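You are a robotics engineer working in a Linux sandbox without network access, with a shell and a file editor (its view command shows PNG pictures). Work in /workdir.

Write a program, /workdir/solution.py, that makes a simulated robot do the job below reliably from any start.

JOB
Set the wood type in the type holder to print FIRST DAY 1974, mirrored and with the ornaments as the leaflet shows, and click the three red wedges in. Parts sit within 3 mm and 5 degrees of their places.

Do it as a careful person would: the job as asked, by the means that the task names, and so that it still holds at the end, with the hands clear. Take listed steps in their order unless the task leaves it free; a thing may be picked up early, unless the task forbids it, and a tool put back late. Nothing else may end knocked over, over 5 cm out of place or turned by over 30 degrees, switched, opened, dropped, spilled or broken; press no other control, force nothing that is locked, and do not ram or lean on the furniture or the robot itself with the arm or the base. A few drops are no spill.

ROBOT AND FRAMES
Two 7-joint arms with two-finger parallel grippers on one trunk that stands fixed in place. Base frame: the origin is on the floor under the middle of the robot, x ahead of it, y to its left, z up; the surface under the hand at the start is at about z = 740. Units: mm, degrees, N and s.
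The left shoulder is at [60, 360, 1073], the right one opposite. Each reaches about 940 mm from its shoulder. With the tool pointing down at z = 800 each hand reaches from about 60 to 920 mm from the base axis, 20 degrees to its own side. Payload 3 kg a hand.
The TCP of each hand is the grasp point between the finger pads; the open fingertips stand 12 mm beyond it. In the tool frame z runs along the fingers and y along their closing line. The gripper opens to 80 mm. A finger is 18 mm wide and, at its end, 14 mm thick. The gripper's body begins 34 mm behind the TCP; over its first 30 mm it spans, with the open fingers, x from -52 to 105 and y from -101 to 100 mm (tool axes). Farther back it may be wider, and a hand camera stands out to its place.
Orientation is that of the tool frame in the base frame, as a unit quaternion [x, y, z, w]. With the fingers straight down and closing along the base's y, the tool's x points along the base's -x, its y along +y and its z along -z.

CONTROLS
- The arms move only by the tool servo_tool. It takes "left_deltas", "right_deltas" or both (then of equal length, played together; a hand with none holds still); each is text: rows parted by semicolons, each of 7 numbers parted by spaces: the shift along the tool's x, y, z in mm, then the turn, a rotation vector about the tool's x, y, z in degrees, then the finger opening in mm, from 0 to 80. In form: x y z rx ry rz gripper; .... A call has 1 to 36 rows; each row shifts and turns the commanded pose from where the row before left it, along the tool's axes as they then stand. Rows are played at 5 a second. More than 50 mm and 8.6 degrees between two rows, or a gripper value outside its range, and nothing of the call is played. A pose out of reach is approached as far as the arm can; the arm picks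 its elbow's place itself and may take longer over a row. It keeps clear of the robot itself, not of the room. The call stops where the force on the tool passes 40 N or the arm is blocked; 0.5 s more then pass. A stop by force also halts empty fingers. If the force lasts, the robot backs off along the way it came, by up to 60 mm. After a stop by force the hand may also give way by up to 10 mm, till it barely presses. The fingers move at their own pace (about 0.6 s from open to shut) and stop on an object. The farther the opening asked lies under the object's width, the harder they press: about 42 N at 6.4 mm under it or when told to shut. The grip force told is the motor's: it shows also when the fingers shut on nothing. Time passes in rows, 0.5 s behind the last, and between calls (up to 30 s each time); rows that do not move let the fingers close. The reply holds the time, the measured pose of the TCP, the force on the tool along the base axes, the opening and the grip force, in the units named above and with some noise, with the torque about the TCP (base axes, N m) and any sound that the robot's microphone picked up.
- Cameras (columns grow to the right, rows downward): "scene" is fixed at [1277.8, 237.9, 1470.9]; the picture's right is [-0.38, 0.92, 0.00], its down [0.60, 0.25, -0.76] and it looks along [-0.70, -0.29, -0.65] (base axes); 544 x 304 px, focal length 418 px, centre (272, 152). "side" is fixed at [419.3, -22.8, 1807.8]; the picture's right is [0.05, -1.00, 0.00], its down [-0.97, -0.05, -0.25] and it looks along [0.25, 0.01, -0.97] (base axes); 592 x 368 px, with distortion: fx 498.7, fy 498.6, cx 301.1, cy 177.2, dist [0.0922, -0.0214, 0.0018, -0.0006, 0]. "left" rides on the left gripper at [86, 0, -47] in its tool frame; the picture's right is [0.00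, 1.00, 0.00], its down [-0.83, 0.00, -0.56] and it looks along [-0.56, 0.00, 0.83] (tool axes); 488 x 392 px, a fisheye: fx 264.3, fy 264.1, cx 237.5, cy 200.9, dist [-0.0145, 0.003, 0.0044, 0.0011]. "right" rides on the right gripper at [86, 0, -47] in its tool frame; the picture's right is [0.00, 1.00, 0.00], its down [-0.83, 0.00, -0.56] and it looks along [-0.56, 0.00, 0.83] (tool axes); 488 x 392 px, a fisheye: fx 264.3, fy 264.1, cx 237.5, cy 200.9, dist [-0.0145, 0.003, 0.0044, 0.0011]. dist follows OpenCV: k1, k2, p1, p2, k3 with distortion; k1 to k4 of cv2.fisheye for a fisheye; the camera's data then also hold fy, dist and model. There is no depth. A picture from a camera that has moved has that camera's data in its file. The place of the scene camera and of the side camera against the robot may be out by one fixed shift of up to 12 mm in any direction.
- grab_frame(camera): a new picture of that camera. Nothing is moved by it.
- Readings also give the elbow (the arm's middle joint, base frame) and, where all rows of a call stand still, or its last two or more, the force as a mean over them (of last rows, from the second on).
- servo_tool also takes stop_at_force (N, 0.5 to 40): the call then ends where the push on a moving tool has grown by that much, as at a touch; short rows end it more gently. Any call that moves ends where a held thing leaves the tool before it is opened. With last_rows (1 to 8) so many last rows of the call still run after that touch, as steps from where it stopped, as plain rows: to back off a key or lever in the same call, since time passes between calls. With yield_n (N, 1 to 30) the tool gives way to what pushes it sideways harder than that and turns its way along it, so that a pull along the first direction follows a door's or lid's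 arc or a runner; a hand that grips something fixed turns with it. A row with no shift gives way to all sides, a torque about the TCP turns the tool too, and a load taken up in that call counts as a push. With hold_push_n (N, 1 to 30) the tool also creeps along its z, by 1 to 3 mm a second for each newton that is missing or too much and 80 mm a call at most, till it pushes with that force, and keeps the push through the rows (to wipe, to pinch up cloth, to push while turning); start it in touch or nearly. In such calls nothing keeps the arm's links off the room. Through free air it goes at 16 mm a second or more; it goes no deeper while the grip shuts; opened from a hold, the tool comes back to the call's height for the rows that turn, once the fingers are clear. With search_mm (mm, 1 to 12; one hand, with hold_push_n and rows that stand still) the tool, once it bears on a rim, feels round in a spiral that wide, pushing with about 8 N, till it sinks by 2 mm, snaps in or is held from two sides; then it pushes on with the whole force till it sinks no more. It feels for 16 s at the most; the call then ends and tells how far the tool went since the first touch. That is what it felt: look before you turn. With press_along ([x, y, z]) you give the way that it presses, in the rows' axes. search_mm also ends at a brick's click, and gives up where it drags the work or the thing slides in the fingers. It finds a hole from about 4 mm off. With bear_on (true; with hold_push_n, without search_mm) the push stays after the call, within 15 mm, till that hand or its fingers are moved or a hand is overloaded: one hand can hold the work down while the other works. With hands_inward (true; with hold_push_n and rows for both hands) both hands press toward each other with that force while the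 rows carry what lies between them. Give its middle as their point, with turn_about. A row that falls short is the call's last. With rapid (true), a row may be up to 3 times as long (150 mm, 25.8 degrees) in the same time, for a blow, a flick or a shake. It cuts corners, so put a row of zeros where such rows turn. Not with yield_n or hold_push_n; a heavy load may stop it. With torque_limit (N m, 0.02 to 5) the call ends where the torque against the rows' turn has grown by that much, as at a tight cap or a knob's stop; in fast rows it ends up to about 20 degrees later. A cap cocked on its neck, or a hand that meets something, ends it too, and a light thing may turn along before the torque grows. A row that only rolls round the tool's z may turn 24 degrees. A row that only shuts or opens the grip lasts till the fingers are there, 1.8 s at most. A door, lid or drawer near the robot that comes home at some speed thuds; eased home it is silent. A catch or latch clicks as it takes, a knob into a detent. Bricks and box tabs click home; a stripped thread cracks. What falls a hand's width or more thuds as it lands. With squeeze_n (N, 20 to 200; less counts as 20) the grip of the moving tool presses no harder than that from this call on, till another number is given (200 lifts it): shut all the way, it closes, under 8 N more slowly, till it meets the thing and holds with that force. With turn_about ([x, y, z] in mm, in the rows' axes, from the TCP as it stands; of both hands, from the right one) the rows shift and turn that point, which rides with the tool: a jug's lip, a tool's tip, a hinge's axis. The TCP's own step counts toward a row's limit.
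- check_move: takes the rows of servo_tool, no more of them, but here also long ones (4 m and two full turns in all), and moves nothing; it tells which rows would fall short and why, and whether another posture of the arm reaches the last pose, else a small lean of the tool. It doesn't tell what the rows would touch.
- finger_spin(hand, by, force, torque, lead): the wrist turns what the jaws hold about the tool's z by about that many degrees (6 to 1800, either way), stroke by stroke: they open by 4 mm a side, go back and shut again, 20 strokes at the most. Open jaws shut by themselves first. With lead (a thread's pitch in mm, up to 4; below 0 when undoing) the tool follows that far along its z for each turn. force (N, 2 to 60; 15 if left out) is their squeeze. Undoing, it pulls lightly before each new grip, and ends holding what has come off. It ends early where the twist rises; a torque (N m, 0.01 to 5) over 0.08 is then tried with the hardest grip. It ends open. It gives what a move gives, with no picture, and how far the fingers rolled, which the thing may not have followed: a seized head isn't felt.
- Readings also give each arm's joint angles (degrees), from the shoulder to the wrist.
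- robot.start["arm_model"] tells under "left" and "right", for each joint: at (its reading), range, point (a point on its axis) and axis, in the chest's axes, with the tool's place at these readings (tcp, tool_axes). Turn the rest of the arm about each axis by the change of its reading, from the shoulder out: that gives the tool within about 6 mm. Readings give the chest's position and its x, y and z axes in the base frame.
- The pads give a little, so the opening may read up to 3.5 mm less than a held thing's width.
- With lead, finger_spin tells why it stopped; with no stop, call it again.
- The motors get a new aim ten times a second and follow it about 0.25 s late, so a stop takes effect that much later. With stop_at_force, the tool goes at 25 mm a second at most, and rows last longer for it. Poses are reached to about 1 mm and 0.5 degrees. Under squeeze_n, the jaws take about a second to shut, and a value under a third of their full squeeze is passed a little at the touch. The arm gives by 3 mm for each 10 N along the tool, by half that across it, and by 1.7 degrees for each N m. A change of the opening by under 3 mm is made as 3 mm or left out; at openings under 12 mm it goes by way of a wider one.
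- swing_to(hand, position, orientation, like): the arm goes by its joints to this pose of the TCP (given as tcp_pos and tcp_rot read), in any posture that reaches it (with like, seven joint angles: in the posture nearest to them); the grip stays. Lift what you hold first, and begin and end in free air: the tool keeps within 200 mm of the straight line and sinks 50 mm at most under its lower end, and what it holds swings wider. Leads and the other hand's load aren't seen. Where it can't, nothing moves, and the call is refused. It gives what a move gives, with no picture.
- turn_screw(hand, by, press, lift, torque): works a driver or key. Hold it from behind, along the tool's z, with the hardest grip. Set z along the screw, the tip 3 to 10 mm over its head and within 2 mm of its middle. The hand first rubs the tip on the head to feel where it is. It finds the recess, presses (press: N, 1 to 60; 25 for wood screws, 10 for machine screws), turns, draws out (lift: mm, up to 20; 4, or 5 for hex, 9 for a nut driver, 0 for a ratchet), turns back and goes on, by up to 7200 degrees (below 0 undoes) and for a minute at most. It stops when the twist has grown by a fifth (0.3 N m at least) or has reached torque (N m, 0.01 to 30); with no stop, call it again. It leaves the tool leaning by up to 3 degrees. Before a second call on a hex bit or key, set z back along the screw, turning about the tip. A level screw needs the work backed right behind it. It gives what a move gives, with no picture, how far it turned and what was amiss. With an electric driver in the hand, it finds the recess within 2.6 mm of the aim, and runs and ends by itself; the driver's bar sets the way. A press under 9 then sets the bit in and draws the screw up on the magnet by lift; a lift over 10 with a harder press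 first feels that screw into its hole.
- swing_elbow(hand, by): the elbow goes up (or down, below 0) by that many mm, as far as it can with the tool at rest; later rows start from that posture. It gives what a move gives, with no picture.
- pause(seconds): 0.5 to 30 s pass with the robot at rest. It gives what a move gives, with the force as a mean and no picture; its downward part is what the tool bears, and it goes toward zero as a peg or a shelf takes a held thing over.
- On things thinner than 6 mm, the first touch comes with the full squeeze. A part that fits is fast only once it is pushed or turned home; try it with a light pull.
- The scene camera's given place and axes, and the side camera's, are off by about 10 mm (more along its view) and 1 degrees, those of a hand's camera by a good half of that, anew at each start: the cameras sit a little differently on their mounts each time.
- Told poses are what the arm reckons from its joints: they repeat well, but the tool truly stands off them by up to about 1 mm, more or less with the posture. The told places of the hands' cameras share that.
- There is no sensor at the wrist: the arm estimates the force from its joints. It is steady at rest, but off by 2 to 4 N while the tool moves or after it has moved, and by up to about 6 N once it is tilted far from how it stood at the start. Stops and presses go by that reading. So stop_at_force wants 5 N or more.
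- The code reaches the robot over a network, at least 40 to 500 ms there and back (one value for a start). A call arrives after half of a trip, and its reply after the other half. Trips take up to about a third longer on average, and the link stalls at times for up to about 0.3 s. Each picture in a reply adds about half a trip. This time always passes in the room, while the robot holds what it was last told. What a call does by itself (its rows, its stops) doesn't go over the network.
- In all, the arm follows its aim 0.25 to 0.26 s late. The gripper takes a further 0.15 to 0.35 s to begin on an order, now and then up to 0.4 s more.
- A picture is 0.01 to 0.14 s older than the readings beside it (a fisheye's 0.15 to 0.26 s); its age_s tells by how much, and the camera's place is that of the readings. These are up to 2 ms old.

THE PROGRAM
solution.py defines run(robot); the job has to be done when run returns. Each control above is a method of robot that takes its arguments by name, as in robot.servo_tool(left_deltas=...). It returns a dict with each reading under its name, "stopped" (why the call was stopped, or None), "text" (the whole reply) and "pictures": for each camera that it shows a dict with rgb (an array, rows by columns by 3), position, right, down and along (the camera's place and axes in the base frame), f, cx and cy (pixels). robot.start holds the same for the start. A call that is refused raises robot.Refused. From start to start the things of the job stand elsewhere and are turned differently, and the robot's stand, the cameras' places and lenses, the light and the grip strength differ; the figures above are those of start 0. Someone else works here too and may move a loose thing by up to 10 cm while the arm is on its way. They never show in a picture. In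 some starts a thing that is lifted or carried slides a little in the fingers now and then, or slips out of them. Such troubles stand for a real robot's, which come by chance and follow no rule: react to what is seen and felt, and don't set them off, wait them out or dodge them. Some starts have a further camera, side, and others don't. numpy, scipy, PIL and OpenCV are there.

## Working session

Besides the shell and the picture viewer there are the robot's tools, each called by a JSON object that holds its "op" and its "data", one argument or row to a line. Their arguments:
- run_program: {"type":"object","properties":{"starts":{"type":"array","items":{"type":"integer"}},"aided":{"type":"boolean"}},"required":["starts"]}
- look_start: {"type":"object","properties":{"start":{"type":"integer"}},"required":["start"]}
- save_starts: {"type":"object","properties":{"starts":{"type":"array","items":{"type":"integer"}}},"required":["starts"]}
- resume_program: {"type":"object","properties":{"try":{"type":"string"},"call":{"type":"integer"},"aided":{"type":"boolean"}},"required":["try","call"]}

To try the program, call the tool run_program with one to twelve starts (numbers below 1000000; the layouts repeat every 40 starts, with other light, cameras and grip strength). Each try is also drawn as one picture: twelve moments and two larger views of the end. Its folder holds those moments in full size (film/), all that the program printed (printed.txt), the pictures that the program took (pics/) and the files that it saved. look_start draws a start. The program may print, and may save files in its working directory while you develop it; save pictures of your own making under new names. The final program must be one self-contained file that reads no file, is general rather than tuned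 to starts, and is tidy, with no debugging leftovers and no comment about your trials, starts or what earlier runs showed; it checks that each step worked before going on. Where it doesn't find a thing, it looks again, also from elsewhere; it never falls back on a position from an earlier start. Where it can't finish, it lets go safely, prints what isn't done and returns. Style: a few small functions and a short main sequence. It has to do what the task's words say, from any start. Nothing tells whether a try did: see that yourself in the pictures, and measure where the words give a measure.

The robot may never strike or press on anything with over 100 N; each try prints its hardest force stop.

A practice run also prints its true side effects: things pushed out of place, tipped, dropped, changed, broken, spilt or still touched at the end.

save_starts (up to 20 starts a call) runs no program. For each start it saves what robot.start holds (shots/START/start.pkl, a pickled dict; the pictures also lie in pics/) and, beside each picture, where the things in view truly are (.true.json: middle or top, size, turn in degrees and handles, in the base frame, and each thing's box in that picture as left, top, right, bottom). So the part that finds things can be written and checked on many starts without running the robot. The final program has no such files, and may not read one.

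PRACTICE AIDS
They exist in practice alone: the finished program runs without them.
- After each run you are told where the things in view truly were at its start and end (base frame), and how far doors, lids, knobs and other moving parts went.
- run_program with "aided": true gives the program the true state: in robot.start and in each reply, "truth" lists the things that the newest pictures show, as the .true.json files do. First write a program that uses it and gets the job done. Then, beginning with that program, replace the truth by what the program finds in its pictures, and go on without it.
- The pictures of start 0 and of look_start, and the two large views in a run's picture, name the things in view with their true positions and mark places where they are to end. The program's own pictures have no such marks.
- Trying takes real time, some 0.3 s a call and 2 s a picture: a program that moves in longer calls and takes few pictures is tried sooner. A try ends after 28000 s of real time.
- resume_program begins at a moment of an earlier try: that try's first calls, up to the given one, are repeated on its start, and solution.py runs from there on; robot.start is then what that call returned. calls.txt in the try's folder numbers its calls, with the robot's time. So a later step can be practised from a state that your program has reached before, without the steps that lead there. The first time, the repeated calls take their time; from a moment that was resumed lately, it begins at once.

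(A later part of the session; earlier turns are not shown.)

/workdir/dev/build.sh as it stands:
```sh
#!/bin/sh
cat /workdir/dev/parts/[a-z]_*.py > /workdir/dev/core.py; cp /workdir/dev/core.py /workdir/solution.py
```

```bash
cd /workdir/dev && cat parts/f_scene.py parts/g_plan.py
```

```text
# ---------------------------------------------------------------- what is where


def box_points(at, low, high, spacing):
    """Points that fill a box."""
    axes = [np.linspace(a, b, int((b - a) / spacing) + 2) if b > a else a for a, b in zip(low, high)]
    return apply(at, grid(*axes).reshape(-1, 3))


@lru_cache(None)
def holder_points():
    """Points on the holder's top, on its pockets' rims and on their floors."""
    points = box_points(np.eye(4), (-88, -56, 0), (88, 56, 0), 7)
    for pocket in POCKETS:
        points[(np.abs(points[:, :2] - pocket[:2]) < np.array(pocket[2:]) / 2).all(axis=1), 2] = FLOOR - RIM
    return np.vstack([points, rim_points()[0] * (1, 1, 0)])


def leaflet_points(leaflet, with_kit):
    """Points on a leaflet and the sides of its stand, and on the room that a kit takes up before it."""
    half, foot = SHEET[0] / 2, upright(*leaflet[:2, 3], TABLE, yaw_of(leaflet))
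    points = [box_points(leaflet, (0, -half, -6), (0, half, SHEET[1]), 8)]
    for side in (-140, 140):
        behind = box_points(foot, (0, side, 0), (170, side, 250), 15)
        points.append(behind[apply(inverse(leaflet), behind)[:, 0] > 0])
    if with_kit:
        points += [box_points(foot, (-238, -220, 50), (0, 0, 50), 12), box_points(foot, (-150, -196, 78), (-120, 0, 78), 12)]
    return np.vstack(points)


class Scene:
    """All that is known about the table: leaflets, holder, loose parts, and the parts set into the holder."""

    def __init__(self, robot):
        self.hands = [Hand(robot, "left"), Hand(robot, "right")]
        self.leaflets, self.fixtures = [], np.zeros((0, 3))
        self.holder, self.area = None, None
        self.loose, self.set, self.lost = [], [], None

    @property
    def seated(self):
        return [Part(part.kind, self.holder @ part.pose, seated=True) for part in self.set]

    @property
    def known(self):
        return self.loose + self.seated

    def over_holder(self, spot, margin=0.0):
        return bool(np.all(np.abs(apply(inverse(self.holder), spot)[:2]) < np.array(OUTLINE[2:]) / 2 + margin))

    def obstacles(self, without=None):
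        points = [self.fixtures, apply(self.holder, holder_points())]
        for part in self.known:
            if part is not without:
                width, depth = KINDS[part.kind][:2]
                points.append(box_points(part.pose, (-width / 2, -depth / 2, 0), (width / 2, depth / 2, FACE), 8))
        return np.vstack(points)


def route(scene, hand, start, end):
    """Poses that lead above the parts and round the leaflets from start to end, or None."""
    start_up, end_up = (at_height(at, max(at[2, 3], TRAVEL)) for at in (start, end))
    needed = min(6.0, *(clearance(at, hand.opening, scene.fixtures) - 1 for at in (start, start_up, end_up, end)))
    exits = [(0, 0, 0), (-60, 0, 0), (-130, 0, 0), (-110, 70, 0), (-110, -70, 0), (-220, 0, 40)]
    for out, into in sorted(product(exits, exits), key=lambda pair: np.abs(pair).sum()):
        corners = [start, start_up, shifted(start_up, out), shifted(end_up, into), end_up, end]
        legs = [(a, b) for a, b in zip(corners, corners[1:]) if not np.allclose(a, b)]
        fine = (at for a, b in legs for at in hand.line(a, b, 15))
        if min(at[0, 3] for at in corners) > 330 and all(clearance(at, hand.opening, scene.fixtures) >= needed for at in fine):
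            return [at for a, b in legs for at in hand.line(a, b, 30 if hand.held else 45)] or [end]
    return None


def travel(scene, hand, target):
    """Takes the hand to the target, with the other one out of the way."""
    for other in scene.hands:
        if other is not hand and other.off(other.park) > 30:
            other.play(route(scene, other, other.tool, other.park) or other.line(other.tool, other.park))
    poses = route(scene, hand, hand.tool, target)
    if poses is None:
        raise Setback("there is no free way")
    stopped = hand.play(poses, rest=2)
    if stopped or hand.off(target) > 6:
        raise Setback(stopped or "the arm falls short")


def locate_leaflets(scene, views):
    """Finds the job's leaflet, and that of the neighbouring kit if one stands to its left."""
    own = find_leaflet(views, LEAFLETS[0])
    if own is not None:
        x, y = own[:2, 3]
        other = find_leaflet(views, LEAFLETS[1], (x - 50, x + 60), (y + 200, y + 1200))
        scene.leaflets = [own] if other is None else [own, other]
        scene.fixtures = np.vstack([leaflet_points(leaflet, leaflet is other) for leaflet in scene.leaflets])


def possible(scene, hand, tool):
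    return hand.leeway(tool) > 0 and clearance(tool, 80, scene.fixtures) > 20


def look_from(scene, hand, targets):
    """Views from those of the targets that the hand can get to."""
    views = []
    for target in targets:
        while hand.leeway(target) < 15 and apart(target[:3, 3], hand.shoulder) > 650:
            target = shifted(target, 10 * unit((hand.shoulder - target[:3, 3]) * (1, 1, 0)))
        if possible(scene, hand, target):
            travel(scene, hand, target)
            views.append(hand.look())
    return views


def survey(scene, offset=0):
    """Views of the whole table from both hands."""
    views = []
    for hand, lanes in zip(scene.hands, ((450, 290, 130), (-310, -140, 30))):
        places = [(x + offset, y - offset, 910) for n, y in enumerate(lanes) for x in (470, 615, 760)[::(-1) ** n]]
        hand.opening = 80.0
        views += look_from(scene, hand, [pointing(place) for place in places])
    return views


def locate_holder(scene, view):
    """Measures the holder in this view, where it was or where it has been moved to; tells whether it was seen."""
    held = [carried(view.camera)] if view.camera.held else []
    holder, share = fit_holder(view, scene.holder, scene.seated + held, (5, 4, 3, 2, 2))
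    if share < 0.7:
        rough = search_holder([view], scene.leaflets, scene.holder[:2, 3], (240, 240), scene.set)
        if rough is not None:
            holder, share = fit_holder(view, rough, [Part(part.kind, rough @ part.pose) for part in scene.set] + held)
    LOG.holder(scene, holder, share)  # DEBUG
    if share >= 0.7:
        scene.holder = holder
    return share >= 0.7


def measure_holder(scene, hand, tool):
    """Measures the holder from just past a pose in which the tool is to work there; gives that view."""
    close = [at_height(tool @ pose((-ahead, 0, 0)), TRAVEL + up) for ahead, up in ((46, 0), (23, 30), (0, 70))]
    close = [at for at in close if hand.leeway(at) > 0 and clearance(at, hand.opening, scene.fixtures) > 4]
    wide = [shifted(holder_lookout(scene, hand, turn, 0), (0, 0, 60)) for turn in (0, 60, -60, 30)]
    for target in close[:1] + [at for at in wide if possible(scene, hand, at)]:
        travel(scene, hand, target)
        if locate_holder(scene, view := hand.look()):
            return view
    raise Setback("the holder can't be seen")


def carried(hand):
    return Part(hand.held.kind, hand.tool @ hand.held.pose)


def withdrawn(scene, hand, target):
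    """The target, drawn back toward the shoulder as far as reach and room ask."""
    for _ in range(40):
        if hand.leeway(target) < 15 or not possible(scene, hand, target):
            target = shifted(target, 10 * unit((hand.shoulder - target[:3, 3]) * (1, 1, 0)))
    return target


def holder_lookout(scene, hand, turn, aside):
    """A pose from which the hand sees the whole holder, turned and set aside as asked."""
    heading = np.degrees(np.arctan2(*(scene.holder[:3, 3] - hand.shoulder)[1::-1])) + turn
    return withdrawn(scene, hand, pointing(apply(upright(*scene.holder[:3, 3], heading), (-25, aside, 125)), heading))


def calibrate(scene, hand):
    """Finds how the camera really sits on the hand, from views of the holder from several sides."""
    views, holders = [], []
    for turn, aside in [(-85, 0), (-40, 55), (0, -55), (40, 55), (85, 0), (60, -40), (0, 40), (-60, -40)] * 2:
        for view in look_from(scene, hand, [holder_lookout(scene, hand, turn, aside)]):
            rough = search_holder([view], scene.leaflets, scene.holder[:2, 3], (240, 240))
            holder, share = (None, 0) if rough is None else fit_holder(view, rough, trust=0.01)
            if share > 0.8 and view.shows(apply(holder, rectangle(0, 0, 150, 90))):
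                views, holders, scene.holder = views + [view], holders + [holder], rough
        while len(views) >= 5:
            mount, holder, misses = solve_mount(hand, views, holders)
            LOG.say("mount", hand.name, (inverse(hand.mount) @ mount)[:3, 3], turn_of(inverse(hand.mount) @ mount), misses)  # DEBUG
            if misses.max() < 2.5:
                hand.mount, scene.holder = mount, holder
                return
            views, holders = views[1:], holders[1:]
    raise Setback("the holder can't be measured")


def note(scene, part, sure=False):
    """Adds a part to the loose ones if it fits well and isn't among them yet; tells whether it did."""
    LOG.part("note", part)  # DEBUG
    part.sure = sure
    new = part.misfit < GOOD_FIT and all(np.linalg.norm(part.middle - other.middle) > 9 for other in scene.known)
    scene.loose += [part] * new
    return new


def note_new_parts(scene, views):
    """Adds the parts that stand on the table in these views and that aren't known yet."""
    def unknown(spot):
        near = any(apart(spot, part.middle) < radius_of(part.kind) for part in scene.loose)
        return not near and not scene.over_holder(spot, 10)

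    spots = coloured_spots(views, scene.leaflets)
    for spot in spots:
        sources = best_views(views, spot, scene.leaflets)
        if unknown(spot) and sources:
            others = [Part("R", upright(*at[:2], TABLE, 0)) for at in spots if apart(at, spot) > 30 and unknown(at)]
            note(scene, recognise(sources, spot, others + scene.known))


def views_round(scene, spot, height, number):
    """Views of a spot from several sides, with the hand that gets nearest to it."""
    hand, views = min(scene.hands, key=lambda hand: apart(hand.shoulder, spot)), []
    hand.opening, bearing = 80.0, np.degrees(np.arctan2(*(spot - hand.shoulder)[1::-1]))
    for turn in (0, -100 * hand.side, 80 * hand.side, 180, -50 * hand.side, 40 * hand.side):
        target = pointing(apply(upright(*spot[:2], TABLE, bearing + turn), (86 - height / 1.6, 0, height)), bearing + turn)
        near = withdrawn(scene, hand, target)
        if len(views) < number and (apart(near[:3, 3], target[:3, 3]) < 110 or not views):
            views += look_from(scene, hand, [near])
    return views


def examine(scene, spot, kind):
    """Looks at a spot from close by, and notes the part that stands there, or else a fallen one of this kind."""
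    scene.loose = [part for part in scene.loose if apart(part.middle, spot) > 12]
    views = best_views(views_round(scene, spot, 90, 3), spot, scene.leaflets, 3)
    levels = [FLOOR, RIM, FLOOR + FACE] * scene.over_holder(spot, 8) + [TABLE] * (not scene.over_holder(spot, -8))
    if views:
        fits = [recognise(views, spot, scene.known, level, kind) for level in levels]
        best = min(fits + [recognise(views, spot, scene.known)] * (TABLE in levels), key=lambda part: part.misfit)
        leaning = fit_part(views, best, scene.known, FREE, rounds=9)
        LOG.part("examined", best), LOG.part("leaning", leaning)  # DEBUG
        note(scene, leaning if leaning.misfit < 0.75 * best.misfit else best, sure=True)


def strays(scene, views):
    """The spots where these views show a part that isn't known."""
    return [spot for level in (TABLE, RIM) for spot in coloured_spots(views, scene.leaflets, scene.known, level)
            if scene.over_holder(spot) == (level == RIM)]


def suspects(scene, kind):
    """Spots where a missing part may be, the likeliest first; looks over the table again as they run out."""
    if scene.lost is not None:
        near, scene.lost = scene.lost, None
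        views = views_round(scene, near, 170, 2)
        if apart(near, scene.holder[:3, 3]) < 200:
            any(locate_holder(scene, view) for view in views)
        spots = [spot for view in views for spot in strays(scene, [view])]
        spots = [spot for spot in spots + [near] * scene.over_holder(near) if apart(spot, near) < 220]
        yield from sorted(spots, key=lambda spot: apart(spot, near) or 60)[:5]
    for offset in (None, 40, -40, 0):
        if offset is not None:
            scene.loose = []
            note_new_parts(scene, views := survey(scene, offset))
            yield from strays(scene, views)[:6]
        doubtful = [part for part in scene.loose if not part.sure]
        doubtful.sort(key=lambda part: part.rivals.get(kind, 0.35) - 2 * part.misfit)
        yield from [part.middle for part in doubtful[:2 if offset is None else 5]]


def find(scene, kind):
    """The loose part that is likeliest to be of this kind."""
    spots = suspects(scene, kind)
    while not any(part.kind == kind for part in scene.loose):
        spot = next(spots, None)
        if spot is None:
            raise GiveUp(f"no {kind} can be found")
        if not any(part.kind == kind or part.sure and apart(part.middle, spot) < 15 for part in scene.loose):
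            examine(scene, spot, kind)
    found = [part for part in scene.loose if part.kind == kind]
    return min(found, key=lambda part: part.misfit + apart(part.middle, scene.holder[:3, 3]) / 3000 - part.sure)


def look_round(scene):
    """Finds the leaflets, the holder and the parts, and calibrates the cameras on the way."""
    overview = []
    for hand, y in zip(scene.hands, (380, -100)):
        overview += look_from(scene, hand, [pointing((450, y, 1000), pitch=25)])
    locate_leaflets(scene, overview)
    for offset in (0, 40, -40):
        views = survey(scene, offset)
        scene.holder = search_holder(views, scene.leaflets)
        if scene.holder is not None:
            break
    else:
        raise Setback("the holder can't be found")
    for hand in scene.hands[::-1]:
        calibrate(scene, hand)
    locate_leaflets(scene, overview + views[2::3])
    note_new_parts(scene, views)
    scene.area = cv2.convexHull(np.float32([part.middle[:2] for part in scene.loose] + [scene.holder[:2, 3]]))


# ---------------------------------------------------------------- planning

OVER_TYPE = FLOOR + BODY + 1.0 - RIM


def places():
    """Kind and pose in the holder's frame of all the type, in the leaflet's order, and of the three wedges."""
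    result = []
    for (x, y, length, _), line in zip(POCKETS, LINES):
        kinds = line if line == ["waves"] else line + ["wedge"]
        widths = np.array([KINDS[kind][0] for kind in kinds])
        widths += (length - widths.sum()) / len(kinds)
        middles = x + length / 2 - np.cumsum(widths) + widths / 2
        result += [Part(kind, pose((middle, y, FLOOR - RIM))) for kind, middle in zip(kinds, middles)]
    return sorted(result, key=lambda place: place.kind == "wedge")


def reach_along(part, direction):
    """How far a part's body reaches from its middle in this direction."""
    return float(np.abs(direction @ part.pose[:3, :3]) @ (*KINDS[part.kind][:2], BODY)) / 2


@dataclass(frozen=True)
class Grip:
    """A way to hold a part: how the tool is turned, and where the fingertips are against the middle of its top."""
    heading: float
    pitch: float = 0.0
    roll: float = 0.0
    depth: float = 4.9
    ahead: float = 0.0
    aside: float = 0.0

    def tool(self, part):
        level = part.pose[:3, np.abs(part.pose[2, :3]).argmin() if not part.stands else 0]
        heading = np.degrees(np.arctan2(level[1], level[0])) + self.heading
        tips = (self.ahead, self.aside, reach_along(part, np.array([0, 0, 1])) - self.depth)
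        return pointing(apply(upright(*part.middle, heading), tips), heading, self.pitch, self.roll) @ pose((0, 0, -TIP))

    def hold(self, part):
        """The tool's pose in the part's frame once the fingers have shut."""
        return inverse(part.pose) @ self.tool(part) @ pose((0, -self.aside, 0))

    def opening(self, part):
        return min(2 * (reach_along(part, self.tool(part)[:3, 1]) + abs(self.aside)) + 9, 80.0)

    @property
    def awkwardness(self):
        askew = abs(wrapped(self.heading, 90)) / 5 + abs(self.roll) / 3 * (1 + abs(self.aside) / 8)
        return askew + abs(self.pitch) / 8 + abs(self.aside) / 5 + abs(self.ahead) / 5


SETTING_GRIPS = [Grip(heading, pitch) for heading, pitch in product((0, 180), (0, 8, -8))]
SQUARE_GRIPS = [Grip(heading, pitch, 0, depth, ahead) for heading, (pitch, ahead), depth in product(
    (0, 90, 180, 270), [(0, 0), (10, 0), (-10, 0), (-20, 0), (23, -5), (18, -5), (-45, 5), (-39, 5)], (7.5, 5, 2.5))]


def opening_for(kind, hold):
    """The opening that frees a part that is held like this."""
    return min(2 * reach_along(Part(kind, np.eye(4)), hold[:3, 1]) + 9, 80.0)


def margins(hand, tool, opening, obstacles):
    """The arm's leeway at a pose, and the hand's clearance there and on the way down to it."""
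    high = above(tool)
    leeway = min(hand.leeway(tool), hand.leeway(high))
    if leeway < -60:
        return leeway, 0.0
    return leeway, min(clearance(at, opening, obstacles) for at in (tool, (tool + high) / 2, high))


def strain(hand, tool, opening, obstacles):
    """A cost that grows as a pose gets tight; infinite where it can't be had."""
    leeway, room = margins(hand, tool, opening, obstacles)
    return np.inf if room < 1.5 or leeway < 0 else 10 / room + 20 / (leeway + 6)


def round_about(obstacles, spot):
    return obstacles[np.linalg.norm(obstacles - spot, axis=1) < 300]


def release_pose(scene, seat, opening):
    """The tool's pose above a part's seat where the fingers stay clear of the type round it."""
    return shifted(seat, (0, 0, max(scene.holder[2, 3] + OVER_TYPE - lowest(seat, opening), 0.5)))


def best_seat(scene, hand, place, hold):
    """The cost of setting a part, held like this, into its place, and the tool's pose with the part seated."""
    opening = opening_for(place.kind, hold)
    tools = [scene.holder @ seat @ hold for seat in same_looking(place.kind, place.pose)]
    costs = [(strain(hand, release_pose(scene, tool, opening), opening, scene.fixtures), tool) for tool in tools]
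    return min(costs, key=lambda cost: cost[0])


def settings(scene, place):
    """Cost, hand and grip of each way to set a part into this place."""
    options = [(best_seat(scene, hand, place, grip.hold(place))[0] + 3 * grip.awkwardness, hand, grip)
               for hand, grip in product(scene.hands, SETTING_GRIPS)]
    return [option for option in options if option[0] < np.inf]


def takings(options, part, obstacles):
    """Those of the options with which the part can be taken up, with that cost added, the easiest first."""
    costs = [(cost + strain(hand, grip.tool(part), grip.opening(part), obstacles), hand, grip)
             for cost, hand, grip in options if cost < np.inf]
    return sorted((option for option in costs if option[0] < np.inf), key=lambda option: option[0])


def landing(kind, hold):
    """The most upright pose on the table that the hand can give a part that it holds like this, with its cost."""
    opening = opening_for(kind, hold)
    for rest, lean in product(rests(kind), (0, 4, -4, 8, -8, 11, -11, 14, -14, 17, -17, 20, -20, 23, -23)):
        at = on_level(kind, pose(turn=lean * (rest @ hold)[:3, 1]) @ rest, TABLE)
        if lowest(at @ hold, opening) > TABLE + 2 and (at @ hold)[2, 2] < -0.5:
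            return (tilt_of(rest) + 2 * abs(lean)) / 3, at
    return np.inf, None


def odd_grip(hand, part, obstacles, seed):
    """The least awkward of all grips with which this hand gets at a part in a tight place."""
    def cost(values):
        grip = Grip(*values)
        leeway, room = margins(hand, grip.tool(part), grip.opening(part), obstacles)
        return grip.awkwardness + 3 * max(10 - leeway, 0) + 4 * max(6 - room, 0)

    aside = max(35 - reach_along(part, unit(part.pose[:3, 0] + part.pose[:3, 1])), 1)
    bounds = [(0, 360), (-50, 28), (-25, 25), (4.5, 9), (-5, 5), (-aside, aside)]
    return Grip(*differential_evolution(cost, bounds, maxiter=50, popsize=10, seed=seed, polish=False).x)


def ways_to_take(scene, part, place):
    """Hands and grips for a part, the best first: those that can set it, then those that can only fetch it."""
    near = round_about(scene.obstacles(without=part), part.middle)
    if part.stands:
        yield from takings(settings(scene, place), part, near)
    costs = {grip: landing(part.kind, grip.hold(part))[0] + grip.awkwardness + 20 / grip.depth ** 2
             for grip in SQUARE_GRIPS if grip.depth > 4 or not part.stands}
    yield from takings([(costs[grip], hand, grip) for hand, grip in product(scene.hands, costs)], part, near)[:12]
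    hands = [hand for hand in scene.hands if apart(hand.shoulder, part.middle) < 980]
    for seeds in ((0, 1), (2, 3), (4, 5)):
        grips = [(hand, odd_grip(hand, part, near, seed)) for hand, seed in product(hands, seeds)]
        yield from takings([(grip.awkwardness, hand, grip) for hand, grip in grips], part, near)


def free_spots(scene, obstacles):
    """Places among the parts with plenty of room, the handiest for both hands first."""
    spots = [spot for spot in grid(np.arange(400, 800, 20), np.arange(-300, 400, 20), 0).reshape(-1, 3)
             if cv2.pointPolygonTest(scene.area, (spot[0], spot[1]), True) > -40]
    room = KDTree(obstacles[:, :2]).query(np.array(spots)[:, :2])[0]
    costs = [apart(spot, (560, scene.holder[1, 3] / 2)) - 6 * min(free, 70) for spot, free in zip(spots, room)]
    return [spots[n] for n in np.argsort(costs) if room[n] > 35]


def stopovers(scene, hand, place):
    """Poses on the table for the held part, from which it can be taken on toward its place."""
    hold, obstacles = inverse(hand.held.pose), scene.obstacles()
    rest, options = landing(place.kind, hold)[1], settings(scene, place)
    for spot in free_spots(scene, obstacles)[:180:3] if rest is not None else []:
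        near, tries = round_about(obstacles, (*spot[:2], TABLE)), []
        for yaw in range(0, 360, 20):
            at = upright(*spot, yaw) @ rest
            cost = strain(hand, at @ hold, opening_for(place.kind, hold), near)
            if cost < np.inf and tilt_of(at) < 45:
                onward = takings(options, Part(place.kind, upright(*at[:2, 3], TABLE, yaw_of(at))), near)
                cost += onward[0][0] if onward else np.inf
            tries += [(cost, yaw)] * bool(cost < np.inf)
        yield from [upright(*spot, yaw) @ rest for _, yaw in sorted(tries)[:2]]
```

```bash
cd /workdir/dev && cat parts/h_job.py; cat dbg.py; cat t20.py; cat exp.sh; cat exp/_head.py
```

```text
# ---------------------------------------------------------------- the steps of the job


def go_above(scene, hand, tool):
    """Takes the hand to above a pose, if the arm can go on to that pose; tells whether it did."""
    poses = route(scene, hand, hand.tool, above(tool))
    if poses is None or not hand.can_follow(poses + hand.line(above(tool), tool)):
        return False
    travel(scene, hand, above(tool))
    return True


def approach(scene, part, place):
    """Takes a hand to above the part, turned for the best grip; gives that hand and the grip."""
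    for _, hand, grip in ways_to_take(scene, part, place):
        hand.opening = grip.opening(part)
        LOG.say("approach", part.kind, hand.name, grip)  # DEBUG
        if go_above(scene, hand, grip.tool(part)):
            return hand, grip
    scene.loose.remove(part)
    scene.lost = part.middle
    raise Setback(f"the {part.kind} can't be reached")


def look_closely(scene, hand, part):
    """The part as a look from close by shows it, if it still is as it was seen before."""
    view = hand.look()
    scene.loose.remove(part)
    if part.stands and not part.seated:
        seen = recognise([view], part.middle, scene.known, part.level)
    else:
        seen = fit_part([view], part, scene.known)
    if not note(scene, seen, sure=True):
        scene.lost = part.middle
    if seen not in scene.loose or not alike(seen, part, 20) or apart(seen.middle, part.middle) > 8:
        raise Setback(f"the {part.kind} isn't as it was seen before")
    seen.pose = min(same_looking(seen.kind, seen.pose), key=lambda at: np.linalg.norm(turn_of(inverse(part.pose) @ at)))
    return seen


def take(scene, hand, part, grip):
    """Grips the part and lifts it."""
    tool, hold = grip.tool(part), grip.hold(part)
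    if margins(hand, tool, hand.opening, scene.obstacles(without=part))[1] < 0.5:
        raise Setback("there is no room for this grip")
    hand.settle(tool @ pose((0, 0, -grip.depth - 9)), 0.8, 1.0)
    hand.shift(tool[:3, 2] * (tool[:3, 2] @ (tool - hand.tool)[:3, 3]), step=5, stop_at_force=8)
    short = tool[:3, 2] @ (tool - hand.tool)[:3, 3]
    if short > grip.depth / 2:
        raise Setback("the fingers have met something")
    hand.set_fingers(0)
    if not min(KINDS[part.kind][:2]) - 4 < hand.width < opening_for(part.kind, hold) - 5:
        raise Setback("the fingers haven't got the part")
    scene.loose.remove(part)
    hand.held = Part(part.kind, inverse(hold @ pose((0, 0, -short))))
    if hand.move(above(hand.tool), step=15, rest=0):
        raise Setback("the part has caught on something")


def measure_hold(scene, hand, view):
    """Finds how the part sits in the fingers now; it may have slid."""
    axes, freedoms = view.tool[:3, :3].T, np.zeros((6, 6))
    freedoms[:3, :3], freedoms[3:, 3:] = axes, 4 * axes
    square = np.abs(hand.held.pose[1, :3]).max() > 0.995
    seen = fit_part([view], carried(hand), scene.known, freedoms[:2])
    slid = fit_part([view], seen, scene.known, freedoms[[0, 1, 2, 4]] if square else freedoms, rounds=9)
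    for fit in (seen, slid):  # DEBUG
        change = inverse(view.tool) @ fit.pose @ inverse(hand.held.pose) @ pose(hand.held.middle)  # DEBUG
        LOG.say("hold", fit.kind, "change", change[:3, 3] - hand.held.middle, turn_of(change), "misfit", fit.misfit)  # DEBUG
    seen = slid if slid.misfit < 0.8 * seen.misfit - 0.015 else seen
    if seen.misfit < 0.35:
        hand.held = Part(seen.kind, inverse(view.tool) @ seen.pose)


def fetch(scene, place):
    """Finds the part for a place and takes it up; gives the hand that holds it."""
    part = find(scene, place.kind)
    hand, grip = approach(scene, part, place)
    take(scene, hand, look_closely(scene, hand, part), grip)
    return hand


def put_down(scene, hand, place):
    """Puts the held part on the table, standing if it can be, to take it up again in a better way."""
    for _ in range(2):
        hold = inverse(hand.held.pose)
        spot = next((at for at in stopovers(scene, hand, place) if go_above(scene, hand, at @ hold)), None)
        if spot is None:
            raise Setback("there is no room to put the part down")
        measure_hold(scene, hand, hand.look())
        if np.linalg.norm(turn_of(hold @ hand.held.pose)) < 6:
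            break
    tool = spot @ hold
    tool = shifted(tool, (0, 0, TABLE - Part(place.kind, tool @ hand.held.pose).level))
    LOG.say("put down", spot[:3, 3], "tilt", tilt_of(spot), "tool tilt", 180 - tilt_of(tool))  # DEBUG
    if not hand.move(shifted(tool, (0, 0, 5)), step=10, rest=0, stop_at_force=8):
        hand.lower(tool[2, 3] - 2, 1, 5)
    part, opening = carried(hand), opening_for(place.kind, hold)
    hand.held = None
    hand.set_fingers(opening)
    hand.move(above(hand.tool), step=20)
    if tilt_of(part.pose) < 30:
        scene.loose.append(Part(part.kind, upright(*part.pose[:2, 3], TABLE, yaw_of(part.pose)), sure=True))
    else:
        examine(scene, part.middle, part.kind)


def seating(scene, hand, place):
    """The tool's pose with the held part seated in its place, or None if it can't be set as it is held."""
    hold = inverse(hand.held.pose)
    if abs(hold[1, 1]) < 0.995 or hold[2, 2] > -0.95:
        return None
    cost, tool = best_seat(scene, hand, place, hold)
    drop = release_pose(scene, tool, hand.width)[2, 3] - tool[2, 3]
    LOG.say("aim", cost, "drop", drop)  # DEBUG
    return tool if cost < np.inf and drop < 8.7 else None


def aim_at(scene, hand, place):
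    """Measures holder and hold; gives the tool's pose with the part seated, or None if it can't be set so."""
    tool = seating(scene, hand, place)
    for _ in range(4):
        if tool is None:
            break
        measure_hold(scene, hand, measure_holder(scene, hand, tool))
        meant, tool = tool, seating(scene, hand, place)
        if tool is not None and np.linalg.norm((tool - meant)[:3, 3]) < 15 and hand.off(tool) < 150:
            return tool
    return None


def lag(scene, place):
    """How far short of its own place the last part in this place's row stands."""
    row = [(part, at) for part, at in zip(scene.set, places()) if at.pose[1, 3] == place.pose[1, 3]]
    return max(row[-1][1].pose[0, 3] - row[-1][0].pose[0, 3], 0) if row and place.kind != "waves" else 0.0


def lower_in(scene, hand, tool, allowance):
    """Lowers the held part into its pocket; if it meets the rim, feels across the pocket for the way in."""
    depth = release_pose(scene, tool, hand.width)[2, 3]
    hand.settle(shifted(tool, (0, 0, FACE + 4)), 0.25)
    hand.lower(depth, 2, 5)
    if allowance < hand.tool[2, 3] - depth < tool[2, 3] + RIM - FLOOR + 3 - depth:
        LOG.say("RIM", hand.tool[2, 3] - tool[2, 3])  # DEBUG
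        here = shifted(hand.tool, (0, 0, -1.5))
        hand.play([shifted(here, scene.holder[:3, 1] * k) for k in (0, 0.8, 1.6, 0.8, 0, -0.8, -1.6, -0.8, 0)])
        hand.lower(depth, 2, 5)
    if hand.tool[2, 3] - depth > allowance:
        raise Setback("the part doesn't go into its pocket")


def insert(scene, hand, place, tool):
    """Sets the held part into its pocket a little way from its neighbour, closes the row up and lets go."""
    along, behind = scene.holder[:3, 0], lag(scene, place)
    gap = {"waves": 0.0, "wedge": 0.3 + behind / 2}.get(place.kind, behind + 3.8)
    lower_in(scene, hand, shifted(tool, -gap * along), 3.5 if place.kind == "wedge" else 1.5)
    if place.kind not in ("waves", "wedge"):
        near, far = (shifted(hand.tool, along * (along @ (tool - hand.tool)[:3, 3] + past)) for past in (-1.5, 3))
        hand.play(hand.line(hand.tool, near, 1.5) + hand.line(near, far, 0.5), stop_at_force=5)
        closed = along @ hand.tool[:3, 3]
        LOG.say("closed at", closed - along @ tool[:3, 3], "holder z", scene.holder[2, 3])  # DEBUG
        for _ in range(4):
            if (free := closed - along @ hand.tool[:3, 3]) < 1.1:
                hand.shift(along * (free - 1.7))
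        LOG.say("free", closed - along @ hand.tool[:3, 3])  # DEBUG
    hand.held = None
    hand.set_fingers(hand.width + 3.6)
    hand.move(at_height(hand.tool, TRAVEL), step=15, rest=0)


def stands_in(scene, part, place):
    """Whether a part stands in the pocket at this place, or short of it by no more than the next part can push."""
    seats = [inverse(scene.holder @ place.pose) @ at for at in same_looking(part.kind, part.pose)]
    room = 4.5 if place.kind in ("waves", "wedge") or place.kind in [line[-1] for line in LINES] else 9
    return part.kind == place.kind and part.misfit < GOOD_FIT and any(
        -room < at[0, 3] < 3.5 and abs(at[1, 3]) < 2 and abs(at[2, 3]) < 5 and np.linalg.norm(turn_of(at)) < 12 for at in seats)


def check_seat(scene, hand, place, tool):
    """Looks where the part has come to stand."""
    scene.set.append(place)
    try:
        view = measure_holder(scene, hand, tool)
    finally:
        scene.set.pop()
    seen = fit_part([view], Part(place.kind, scene.holder @ place.pose, seated=True), scene.known)
    miss = inverse(scene.holder @ place.pose) @ seen.pose  # DEBUG
    LOG.say("seat", place.kind, miss[:3, 3], "yaw", yaw_of(miss), "misfit", seen.misfit)  # DEBUG
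    if stands_in(scene, seen, place):
        scene.loose.append(seen)


def set_part(scene, place):
    """Gets a part of the right kind to stand in the place."""
    misses = 0
    for _ in range(16):
        try:
            hand = next((hand for hand in scene.hands if hand.held), None)
            if hand is None and stands_in(scene, part := find(scene, place.kind), place):
                scene.loose.remove(part)
                shift = inverse(scene.holder @ place.pose) @ part.pose
                scene.set.append(Part(place.kind, place.pose @ pose((shift[0, 3], 0, 0))))
                return
            hand = hand or fetch(scene, place)
            tool = aim_at(scene, hand, place) if misses < 2 else None
            if tool is None:
                misses = 0
                put_down(scene, hand, place)
                continue
            misses += 1
            insert(scene, hand, place, tool)
            scene.lost, count = apply(scene.holder @ place.pose, (-8, 0, 10)), len(scene.loose)
            check_seat(scene, hand, place, tool)
            if len(scene.loose) == count:
                examine(scene, scene.lost, place.kind)
        except Setback as setback:
            LOG.say("SETBACK", setback)  # DEBUG
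            recover(scene, setback)
    raise GiveUp(f"the {place.kind} can't be set")


def recover(scene, setback):
    """Takes stock after a setback, and brings a hand that is down back up."""
    for hand in scene.hands:
        if hand.held and hand.width < 5:
            scene.lost, hand.held = carried(hand).middle, None
        if hand.tool[2, 3] < TRAVEL - 2:
            if not hand.held and hand.opening == 0 and hand.width > 5:
                hand.set_fingers(hand.width + 5)
            hand.move(above(hand.tool), step=15)


def click_in(scene, hand, place):
    """Pushes a wedge down with the shut fingertips till it clicks."""
    for force in (25, 32, 38):
        hand.set_fingers(0)
        top = apply(scene.holder @ place.pose, (-5, 0, WEDGE_HEIGHT + TIP))
        tool, clicks = pointing(top, hand.heading(hand.tool)), hand.clicks
        travel(scene, hand, above(tool))
        hand.settle(shifted(tool, (0, 0, 10)), 1.0, 1.0)
        hand.lower(top[2] - force * 0.7, 1, force)
        hand.move(above(tool))
        if hand.clicks > clicks:
            return
    raise GiveUp("a wedge doesn't click in")


def run(robot):
    scene = Scene(robot)
    LOG.start(scene)  # DEBUG
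    try:
        look_round(scene)
        for place in places():
            set_part(scene, place)
            if place.kind == "wedge":
                click_in(scene, min(scene.hands, key=lambda hand: apart(hand.tool[:3, 3], scene.holder[:3, 3])), place)
    except (GiveUp, Setback) as trouble:
        print("Not done:", trouble)
        return
    for hand in scene.hands:
        travel(scene, hand, hand.park)
import numpy as np, pickle, time, sys
np.set_printoptions(precision=2,suppress=True,linewidth=200)
class Log:
    def __init__(s): s.on=False; s.views=[]; s.t0=time.time(); s.scene=None; s.f=None
    def start(s,scene): s.on=True; s.scene=scene; s.f=open('debug.txt','w'); s.v=open('views.pkl','wb'); s.n=0
    def say(s,*a):
        if s.on: print('%4d'%(time.time()-s.t0),*[('%.2f'%x if isinstance(x,(float,np.floating)) else x) for x in a],file=s.f,flush=True)
    def view(s,v):
        if not s.on: return
        sc=s.scene; h=v.camera
        pickle.dump(dict(n=s.n,hand=h.name,pic={k:x for k,x in v.picture.items() if k!='rgb'},tool=v.tool,opening=v.opening,mount=h.mount,balance=h.balance,mounts={x.name:x.mount for x in sc.hands},balances={x.name:x.balance for x in sc.hands},
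            held=h.held and (h.held.kind,h.held.pose),holder=sc.holder,leaflets=sc.leaflets,area=sc.area,loose=[(p.kind,p.pose,p.misfit) for p in sc.loose],set=[(p.kind,p.pose) for p in sc.set]),s.v); s.v.flush()
        s.say('view',s.n,h.name,'elbow',h.reading.get(h.name+'_elbow')); s.n+=1
    def move(s,h,target,opt):
        if not s.on: return
        r=h.reading; extra=[l for l in r['text'].split('\n') if not l.startswith(('left','right','chest','t:'))]
        s.say('  move',h.name[0],target[:3,3],'hd %.0f'%h.heading(target),'err',h.tool[:3,3]-target[:3,3],'w %.1f'%h.width,'F',np.array(r[h.name+'_force']),'t',r['t'],opt or '',extra or '')
    def part(s,tag,p):
        if s.on: s.say(tag,p.kind,p.middle,'yaw %.1f'%np.degrees(np.arctan2(p.pose[1,0],p.pose[0,0])),'up %.2f'%p.pose[2,2],'misfit',p.misfit)
    def holder(s,sc,h,share):
        if s.on: s.say('holder',h[:3,3],'yaw %.2f'%np.degrees(np.arctan2(h[1,0],h[0,0])),'tilt',np.degrees(h[2,:2]),'share',share)
LOG=Log()
from dv import *
Ls=pickle.load(open('layouts.pkl','rb'))
class Rb:
    start=pickle.load(open('/workdir/shots/0/start.pkl','rb'))
def scene_of(s):
    H,parts,B=Ls[s]; sc=Scene(Rb); b=B[0] if B[0] is not None else sheet_pose(830,0,0)
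    b=sheet_pose(b[0,3]-3,b[1,3],0); o=B[1] if B[1] is not None and B[1][1,3]>b[1,3]+550 else shifted(b,(5,630,0))
    sc.leaflets=[b,o]; sc.fixtures=np.vstack([leaflet_points(b,0),leaflet_points(o,1)]); sc.holder=H; sc.loose=[Part(p.kind,p.pose) for p in parts]
    sc.area=cv2.convexHull(np.float32([p.middle[:2] for p in parts]+[H[:2,3]])); return sc
def fmt(g): return 'h%.0f p%.0f r%.0f d%.0f a%.0f s%.0f'%(wrapped(g.heading,90),g.pitch,g.roll,g.depth,g.ahead,g.aside)
if __name__=='__main__':
  for s in map(int,sys.argv[1:]) if sys.argv[1:] else range(40):
    sc=scene_of(s); t=time.time(); out=[]; nd=0;nf=0
    for pl in places():
        if not settings(sc,pl): out.append('NOSET:'+pl.kind); continue
        c=[p for p in sc.loose if p.kind==pl.kind]
        if not c: continue
        p=c[0]; plan=None
        for c_,h,g in ways_to_take(sc,p,pl):
            h.opening=g.opening(p)
            if route(sc,h,h.park,above(g.tool(p))): plan=g; break
        if plan is None: out.append('NOPICK:%s%s yaw %d dleaf %s'%(p.kind,p.middle[:2],yaw_of(p.pose),p.middle[:2]-sc.leaflets[0][:2,3]))
        elif g in SETTING_GRIPS: nd+=1
        else:
            nf+=1; T=g.tool(p); mg=margins(h,T,h.opening,round_about(sc.obstacles(without=p),p.middle))
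            sc.loose.remove(p); h.held=Part(p.kind,inverse(g.hold(p)))
            if next(stopovers(sc,h,pl),None) is None: out.append('NOSTOP')
            h.held=None; sc.loose.append(p)
            if g not in SQUARE_GRIPS: out.append('%s(%s l%.0f c%.0f)'%(p.kind,fmt(g),*mg))
        sc.loose.remove(p); sc.set.append(pl)
    print(s,nd,nf,'%.0fs'%(time.time()-t),*out,flush=True)
#!/bin/sh
cat /workdir/dev/parts/[a-z]_*.py > /workdir/dev/core.py; cat /workdir/dev/core.py /workdir/dev/exp/_head.py /workdir/dev/exp/$1.py > /workdir/solution.py


import pickle
def load_states(folder):
    out=[]; f=open('/workdir/runs/'+folder+'/views.pkl','rb')
    while True:
        try: out.append(pickle.load(f))
        except Exception: return out
def resumed(robot,folder,n):
    L=load_states(folder); e=L[n]; scene=Scene(robot); LOG.start(scene)
    for hand in scene.hands:
        mine=[x for x in L[:n+1] if x['hand']==hand.name]
        later=[x for x in L if x['hand']==hand.name]
        if 'mounts' in e: hand.mount=e['mounts'][hand.name]; hand.balance=e['balances'][hand.name]
        elif later: hand.mount=later[-1]['mount']; hand.balance=mine[-1]['balance']
        hand.opening=hand.width
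        if e['hand']==hand.name and e['held']: hand.held=Part(*e['held']); hand.opening=0
    scene.holder=e['holder']; scene.leaflets=e['leaflets']; scene.area=e['area']
    scene.fixtures=np.vstack([leaflet_points(l,i>0) for i,l in enumerate(scene.leaflets)])
    scene.loose=[Part(*p) for p in e['loose']]; scene.set=[Part(*p) for p in e['set']]
    return scene
def truth(reply,*names):
    for t in reply.get('truth',[]):
        if not names or any(n in t['name'] for n in names): LOG.say('TRUTH',t['name'],t.get('centre'),t.get('size'),t.get('turn'),{k:v for k,v in t.items() if k not in('name','centre','size','turn','box')})
```

```bash
cd /workdir/dev && sh build.sh && cat dv.py && ls /workdir/runs | tail -8
```

```text
import pickle, time, sys, os, json, glob
import numpy as np, cv2
import core as C
from core import *
from geo import save, tile, load
np.set_printoptions(precision=2,suppress=True,linewidth=160)
class Cam:
    def __init__(s,m=None): s.mount=None; s.balance=None
def toolof(rep,h):
    T=pose(rep[h+'_tcp_pos']); T[:3,:3]=Rotation.from_quat(rep[h+'_tcp_rot']).as_matrix(); return T
def logviews(path,cams):
    L=pickle.load(open(path,'rb'))
    for e in L: e['view']=View(e['pic'],cams[e['hand']],toolof(e['rep'],e['hand']),e['rep'][e['hand']+'_grip_width'])
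    return L
def show_fit(view,part,others=(),n=130):
    s=Sighting(view,part,others); d=s.patch.draw(part.kind,part.pose).sum(0)
    rgb=s.patch.read(np.asarray(view.picture['rgb'])); e=np.zeros(s.used.shape,np.float32); 
    if s.used.any(): e[s.used]=s.errors(part.kind,part.pose)
    a=np.clip(cv2.resize(rgb,(n,n),interpolation=cv2.INTER_CUBIC)*1.3,0,255).astype(np.uint8)
    b=cv2.resize(np.clip(128+e*200,0,255).astype(np.uint8)*s.used,(n,n),interpolation=cv2.INTER_NEAREST)
    cs,_=cv2.findContours(np.uint8(cv2.resize(d,(n,n),interpolation=cv2.INTER_CUBIC)>.5),cv2.RETR_LIST,cv2.CHAIN_APPROX_NONE); cv2.drawContours(a,cs,-1,(0,255,0),1)
    cv2.putText(a,'%s %.2f'%(part.kind,part.misfit),(2,12),0,.4,(255,255,0),1)
    return np.vstack([a,np.dstack([b]*3)])
def show_holder(v,H,parts=(),sc=2):
    im=cv2.resize(np.asarray(v.picture['rgb']),None,fx=sc,fy=sc,interpolation=cv2.INTER_CUBIC); im=np.clip(im*1.4,0,255).astype(np.uint8)
    pts,px,n,st,pk=rim_in_view(v,H,2,v.clear); pr=v.project(apply(H,pts)); d=((pr-px)*n).sum(1)
    for p,dd,s in zip(pr,d,st):
        cv2.circle(im,np.int32((p*sc+(sc-1)/2)*16).tolist(),20,(0,255,0) if abs(dd)<.8 and s>.3 else (255,0,0) if s>.3 else (0,0,255),-1,cv2.LINE_AA,4)
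    return im
NAMES={'letter f type':'F','letter i type':'I','letter r type':'R','letter s type':'S','letter t type':'T','letter d type':'D','letter a type':'A','letter y type':'Y'}
def truth_of(s):
    out={}
    for f in glob.glob(f'/workdir/shots/{s%40}/pics/*.true.json'):
        t=json.load(open(f)); t=t if isinstance(t,list) else t['things']
        for x in t: out[(x['name'],tuple(np.round(np.array(x['centre'][:2])/5)))]=x
    return list(out.values())

def run_views(folder):
    """Views of a run, with the state at each."""
    out=[]; f=open(folder+'/views.pkl','rb')
    while True:
        try: out.append(pickle.load(f))
        except Exception: break
    pics=[p for p in sorted(glob.glob(folder+'/pics/*.png'),key=lambda p:int(os.path.basename(p).split('_')[0])) if p.endswith(('_left.png','_right.png'))]
    pics=pics[-len(out):]
    for e,p in zip(out,pics):
        e['file']=p
    return out
def view_of(e,later=None):
    cam=Cam(); cam.mount=(later or e)['mount']; cam.balance=e['balance']; cam.held=e['held'] and Part(*e['held']); cam.tool=e['tool']
    pic=dict(e['pic']); pic['rgb']=cv2.imread(e['file'])[:,:,::-1].copy()
    return View(pic,cam,e['tool'],e['opening'])
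def crop(view,point,r=40,n=360):
    px=view.project(point); rgb=np.asarray(view.picture['rgb']); 
    k=r*view.focal[0]/np.linalg.norm(view.eye-point)
    M=np.array([[2*k/n,0,px[0]-k],[0,2*k/n,px[1]-k]])
    return np.clip(cv2.warpAffine(rgb,M,(n,n),flags=cv2.INTER_CUBIC|cv2.WARP_INVERSE_MAP)*1.3,0,255).astype(np.uint8)
017_start12
017_start8
018_start12
019_start12
020_start11
020_start3
020_start33
020_start7
```

{"op": "run_program", "data": {
  "starts": [33,3]
}}

```text
start 33: the program ran to its end; ended at 1088 s after 530 calls; force stops 0; side effects: none; picture: runs/021_start33/film.png
truly, at the start (base frame, mm): type holder middle [549.0, 123.0, 751.0], turned 11.0 degrees; letter f type middle [730.0, 46.0, 752.0], turned 29.0 degrees; letter i type middle [646.0, -31.0, 752.0], turned 79.0 degrees; letter r type middle [774.0, 266.0, 752.0], turned 8.0 degrees; letter s type middle [786.0, -188.0, 752.0], turned -72.0 degrees; letter t type middle [751.0, 351.0, 752.0], turned 151.0 degrees; letter d type middle [742.0, 202.0, 752.0], turned 120.0 degrees; letter a type middle [885.0, -112.0, 752.0], turned 148.0 degrees; letter y type middle [827.0, 216.0, 752.0], turned -163.0 degrees; post horn type middle [781.0, 2.0, 752.0], turned 59.0 degrees; star type middle [725.0, 312.0, 752.0], turned -81.0 degrees; figure one type middle [720.0, -153.0, 752.0], turned -43.0 degrees; figure nine type middle [889.0, 442.0, 752.0], turned 93.0 degrees; figure seven type middle [685.0, 301.0, 752.0], turned 15.0 degrees; figure four type middle [526.0, 410.0, 752.0], turned 19.0 degrees; star type middle [769.0, 150.0, 752.0], turned 152.0 degrees
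truly, at the end (base frame, mm): type holder middle [549.0, 123.0, 751.0], turned 11.0 degrees; letter f type middle [600.0, 167.0, 762.0], turned 11.0 degrees; letter i type middle [589.0, 165.0, 762.0], turned -169.0 degrees; letter r type middle [577.0, 163.0, 762.0], turned 11.0 degrees; letter s type middle [562.0, 160.0, 762.0], turned -169.0 degrees; letter t type middle [547.0, 157.0, 762.0], turned 11.0 degrees; letter d type middle [612.0, 136.0, 762.0], turned 11.0 degrees; letter a type middle [596.0, 132.0, 762.0], turned 11.0 degrees; letter y type middle [579.0, 129.0, 762.0], turned 11.0 degrees; post horn type middle [555.0, 124.0, 762.0], turned 11.0 degrees; star type middle [550.0, 90.0, 762.0], turned 10.0 degrees; figure one type middle [607.0, 100.0, 762.0], turned 11.0 degrees; figure nine type middle [595.0, 98.0, 762.0], turned 11.0 degrees; figure seven type middle [581.0, 95.0, 762.0], turned 11.0 degrees; figure four type middle [566.0, 92.0, 762.0], turned 11.0 degrees; star type middle [621.0, 103.0, 762.0], turned -169.0 degrees

start 3: the program ran to its end; ended at 1323 s after 770 calls; force stops 0; side effects: none; picture: runs/021_start3/film.png
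truly, at the start (base frame, mm): type holder middle [725.0, 140.0, 751.0], turned -90.0 degrees; letter f type middle [641.0, 35.0, 752.0], turned -77.0 degrees; letter i type middle [854.0, 59.0, 752.0], turned -138.0 degrees; letter r type middle [851.0, 344.0, 752.0], turned 64.0 degrees; letter s type middle [624.0, -54.0, 752.0], turned 138.0 degrees; letter t type middle [614.0, 151.0, 752.0], turned -142.0 degrees; letter d type middle [669.0, -66.0, 752.0], turned -75.0 degrees; letter a type middle [799.0, 21.0, 752.0], turned -104.0 degrees; letter y type middle [565.0, 186.0, 752.0], turned -40.0 degrees; post horn type middle [786.0, 299.0, 752.0], turned -62.0 degrees; star type middle [628.0, 396.0, 752.0], turned -101.0 degrees; figure one type middle [803.0, -39.0, 752.0], turned -47.0 degrees; figure nine type middle [521.0, 242.0, 752.0], turned -122.0 degrees; figure seven type middle [621.0, 355.0, 752.0], turned 11.0 degrees; figure four type middle [838.0, 223.0, 752.0], turned 67.0 degrees; star type middle [649.0, 285.0, 752.0], turned -70.0 degrees
truly, at the end (base frame, mm): type holder middle [725.0, 140.0, 751.0], turned -90.0 degrees; letter f type middle [758.0, 83.0, 762.0], turned -90.0 degrees; letter i type middle [759.0, 94.0, 762.0], turned -90.0 degrees; letter r type middle [759.0, 107.0, 762.0], turned -90.0 degrees; letter s type middle [758.0, 122.0, 762.0], turned 90.0 degrees; letter t type middle [759.0, 137.0, 762.0], turned -90.0 degrees; letter d type middle [725.0, 77.0, 762.0], turned -90.0 degrees; letter a type middle [799.0, 21.0, 752.0], turned -104.0 degrees; letter y type middle [565.0, 186.0, 752.0], turned -40.0 degrees; post horn type middle [786.0, 299.0, 752.0], turned -62.0 degrees; star type middle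 [628.0, 396.0, 752.0], turned -101.0 degrees; figure one type middle [803.0, -39.0, 752.0], turned -47.0 degrees; figure nine type middle [521.0, 242.0, 752.0], turned -122.0 degrees; figure seven type middle [621.0, 355.0, 752.0], turned 11.0 degrees; figure four type middle [838.0, 223.0, 752.0], turned 67.0 degrees; star type middle [649.0, 285.0, 752.0], turned -70.0 degrees
Not done: the A can't be set
```

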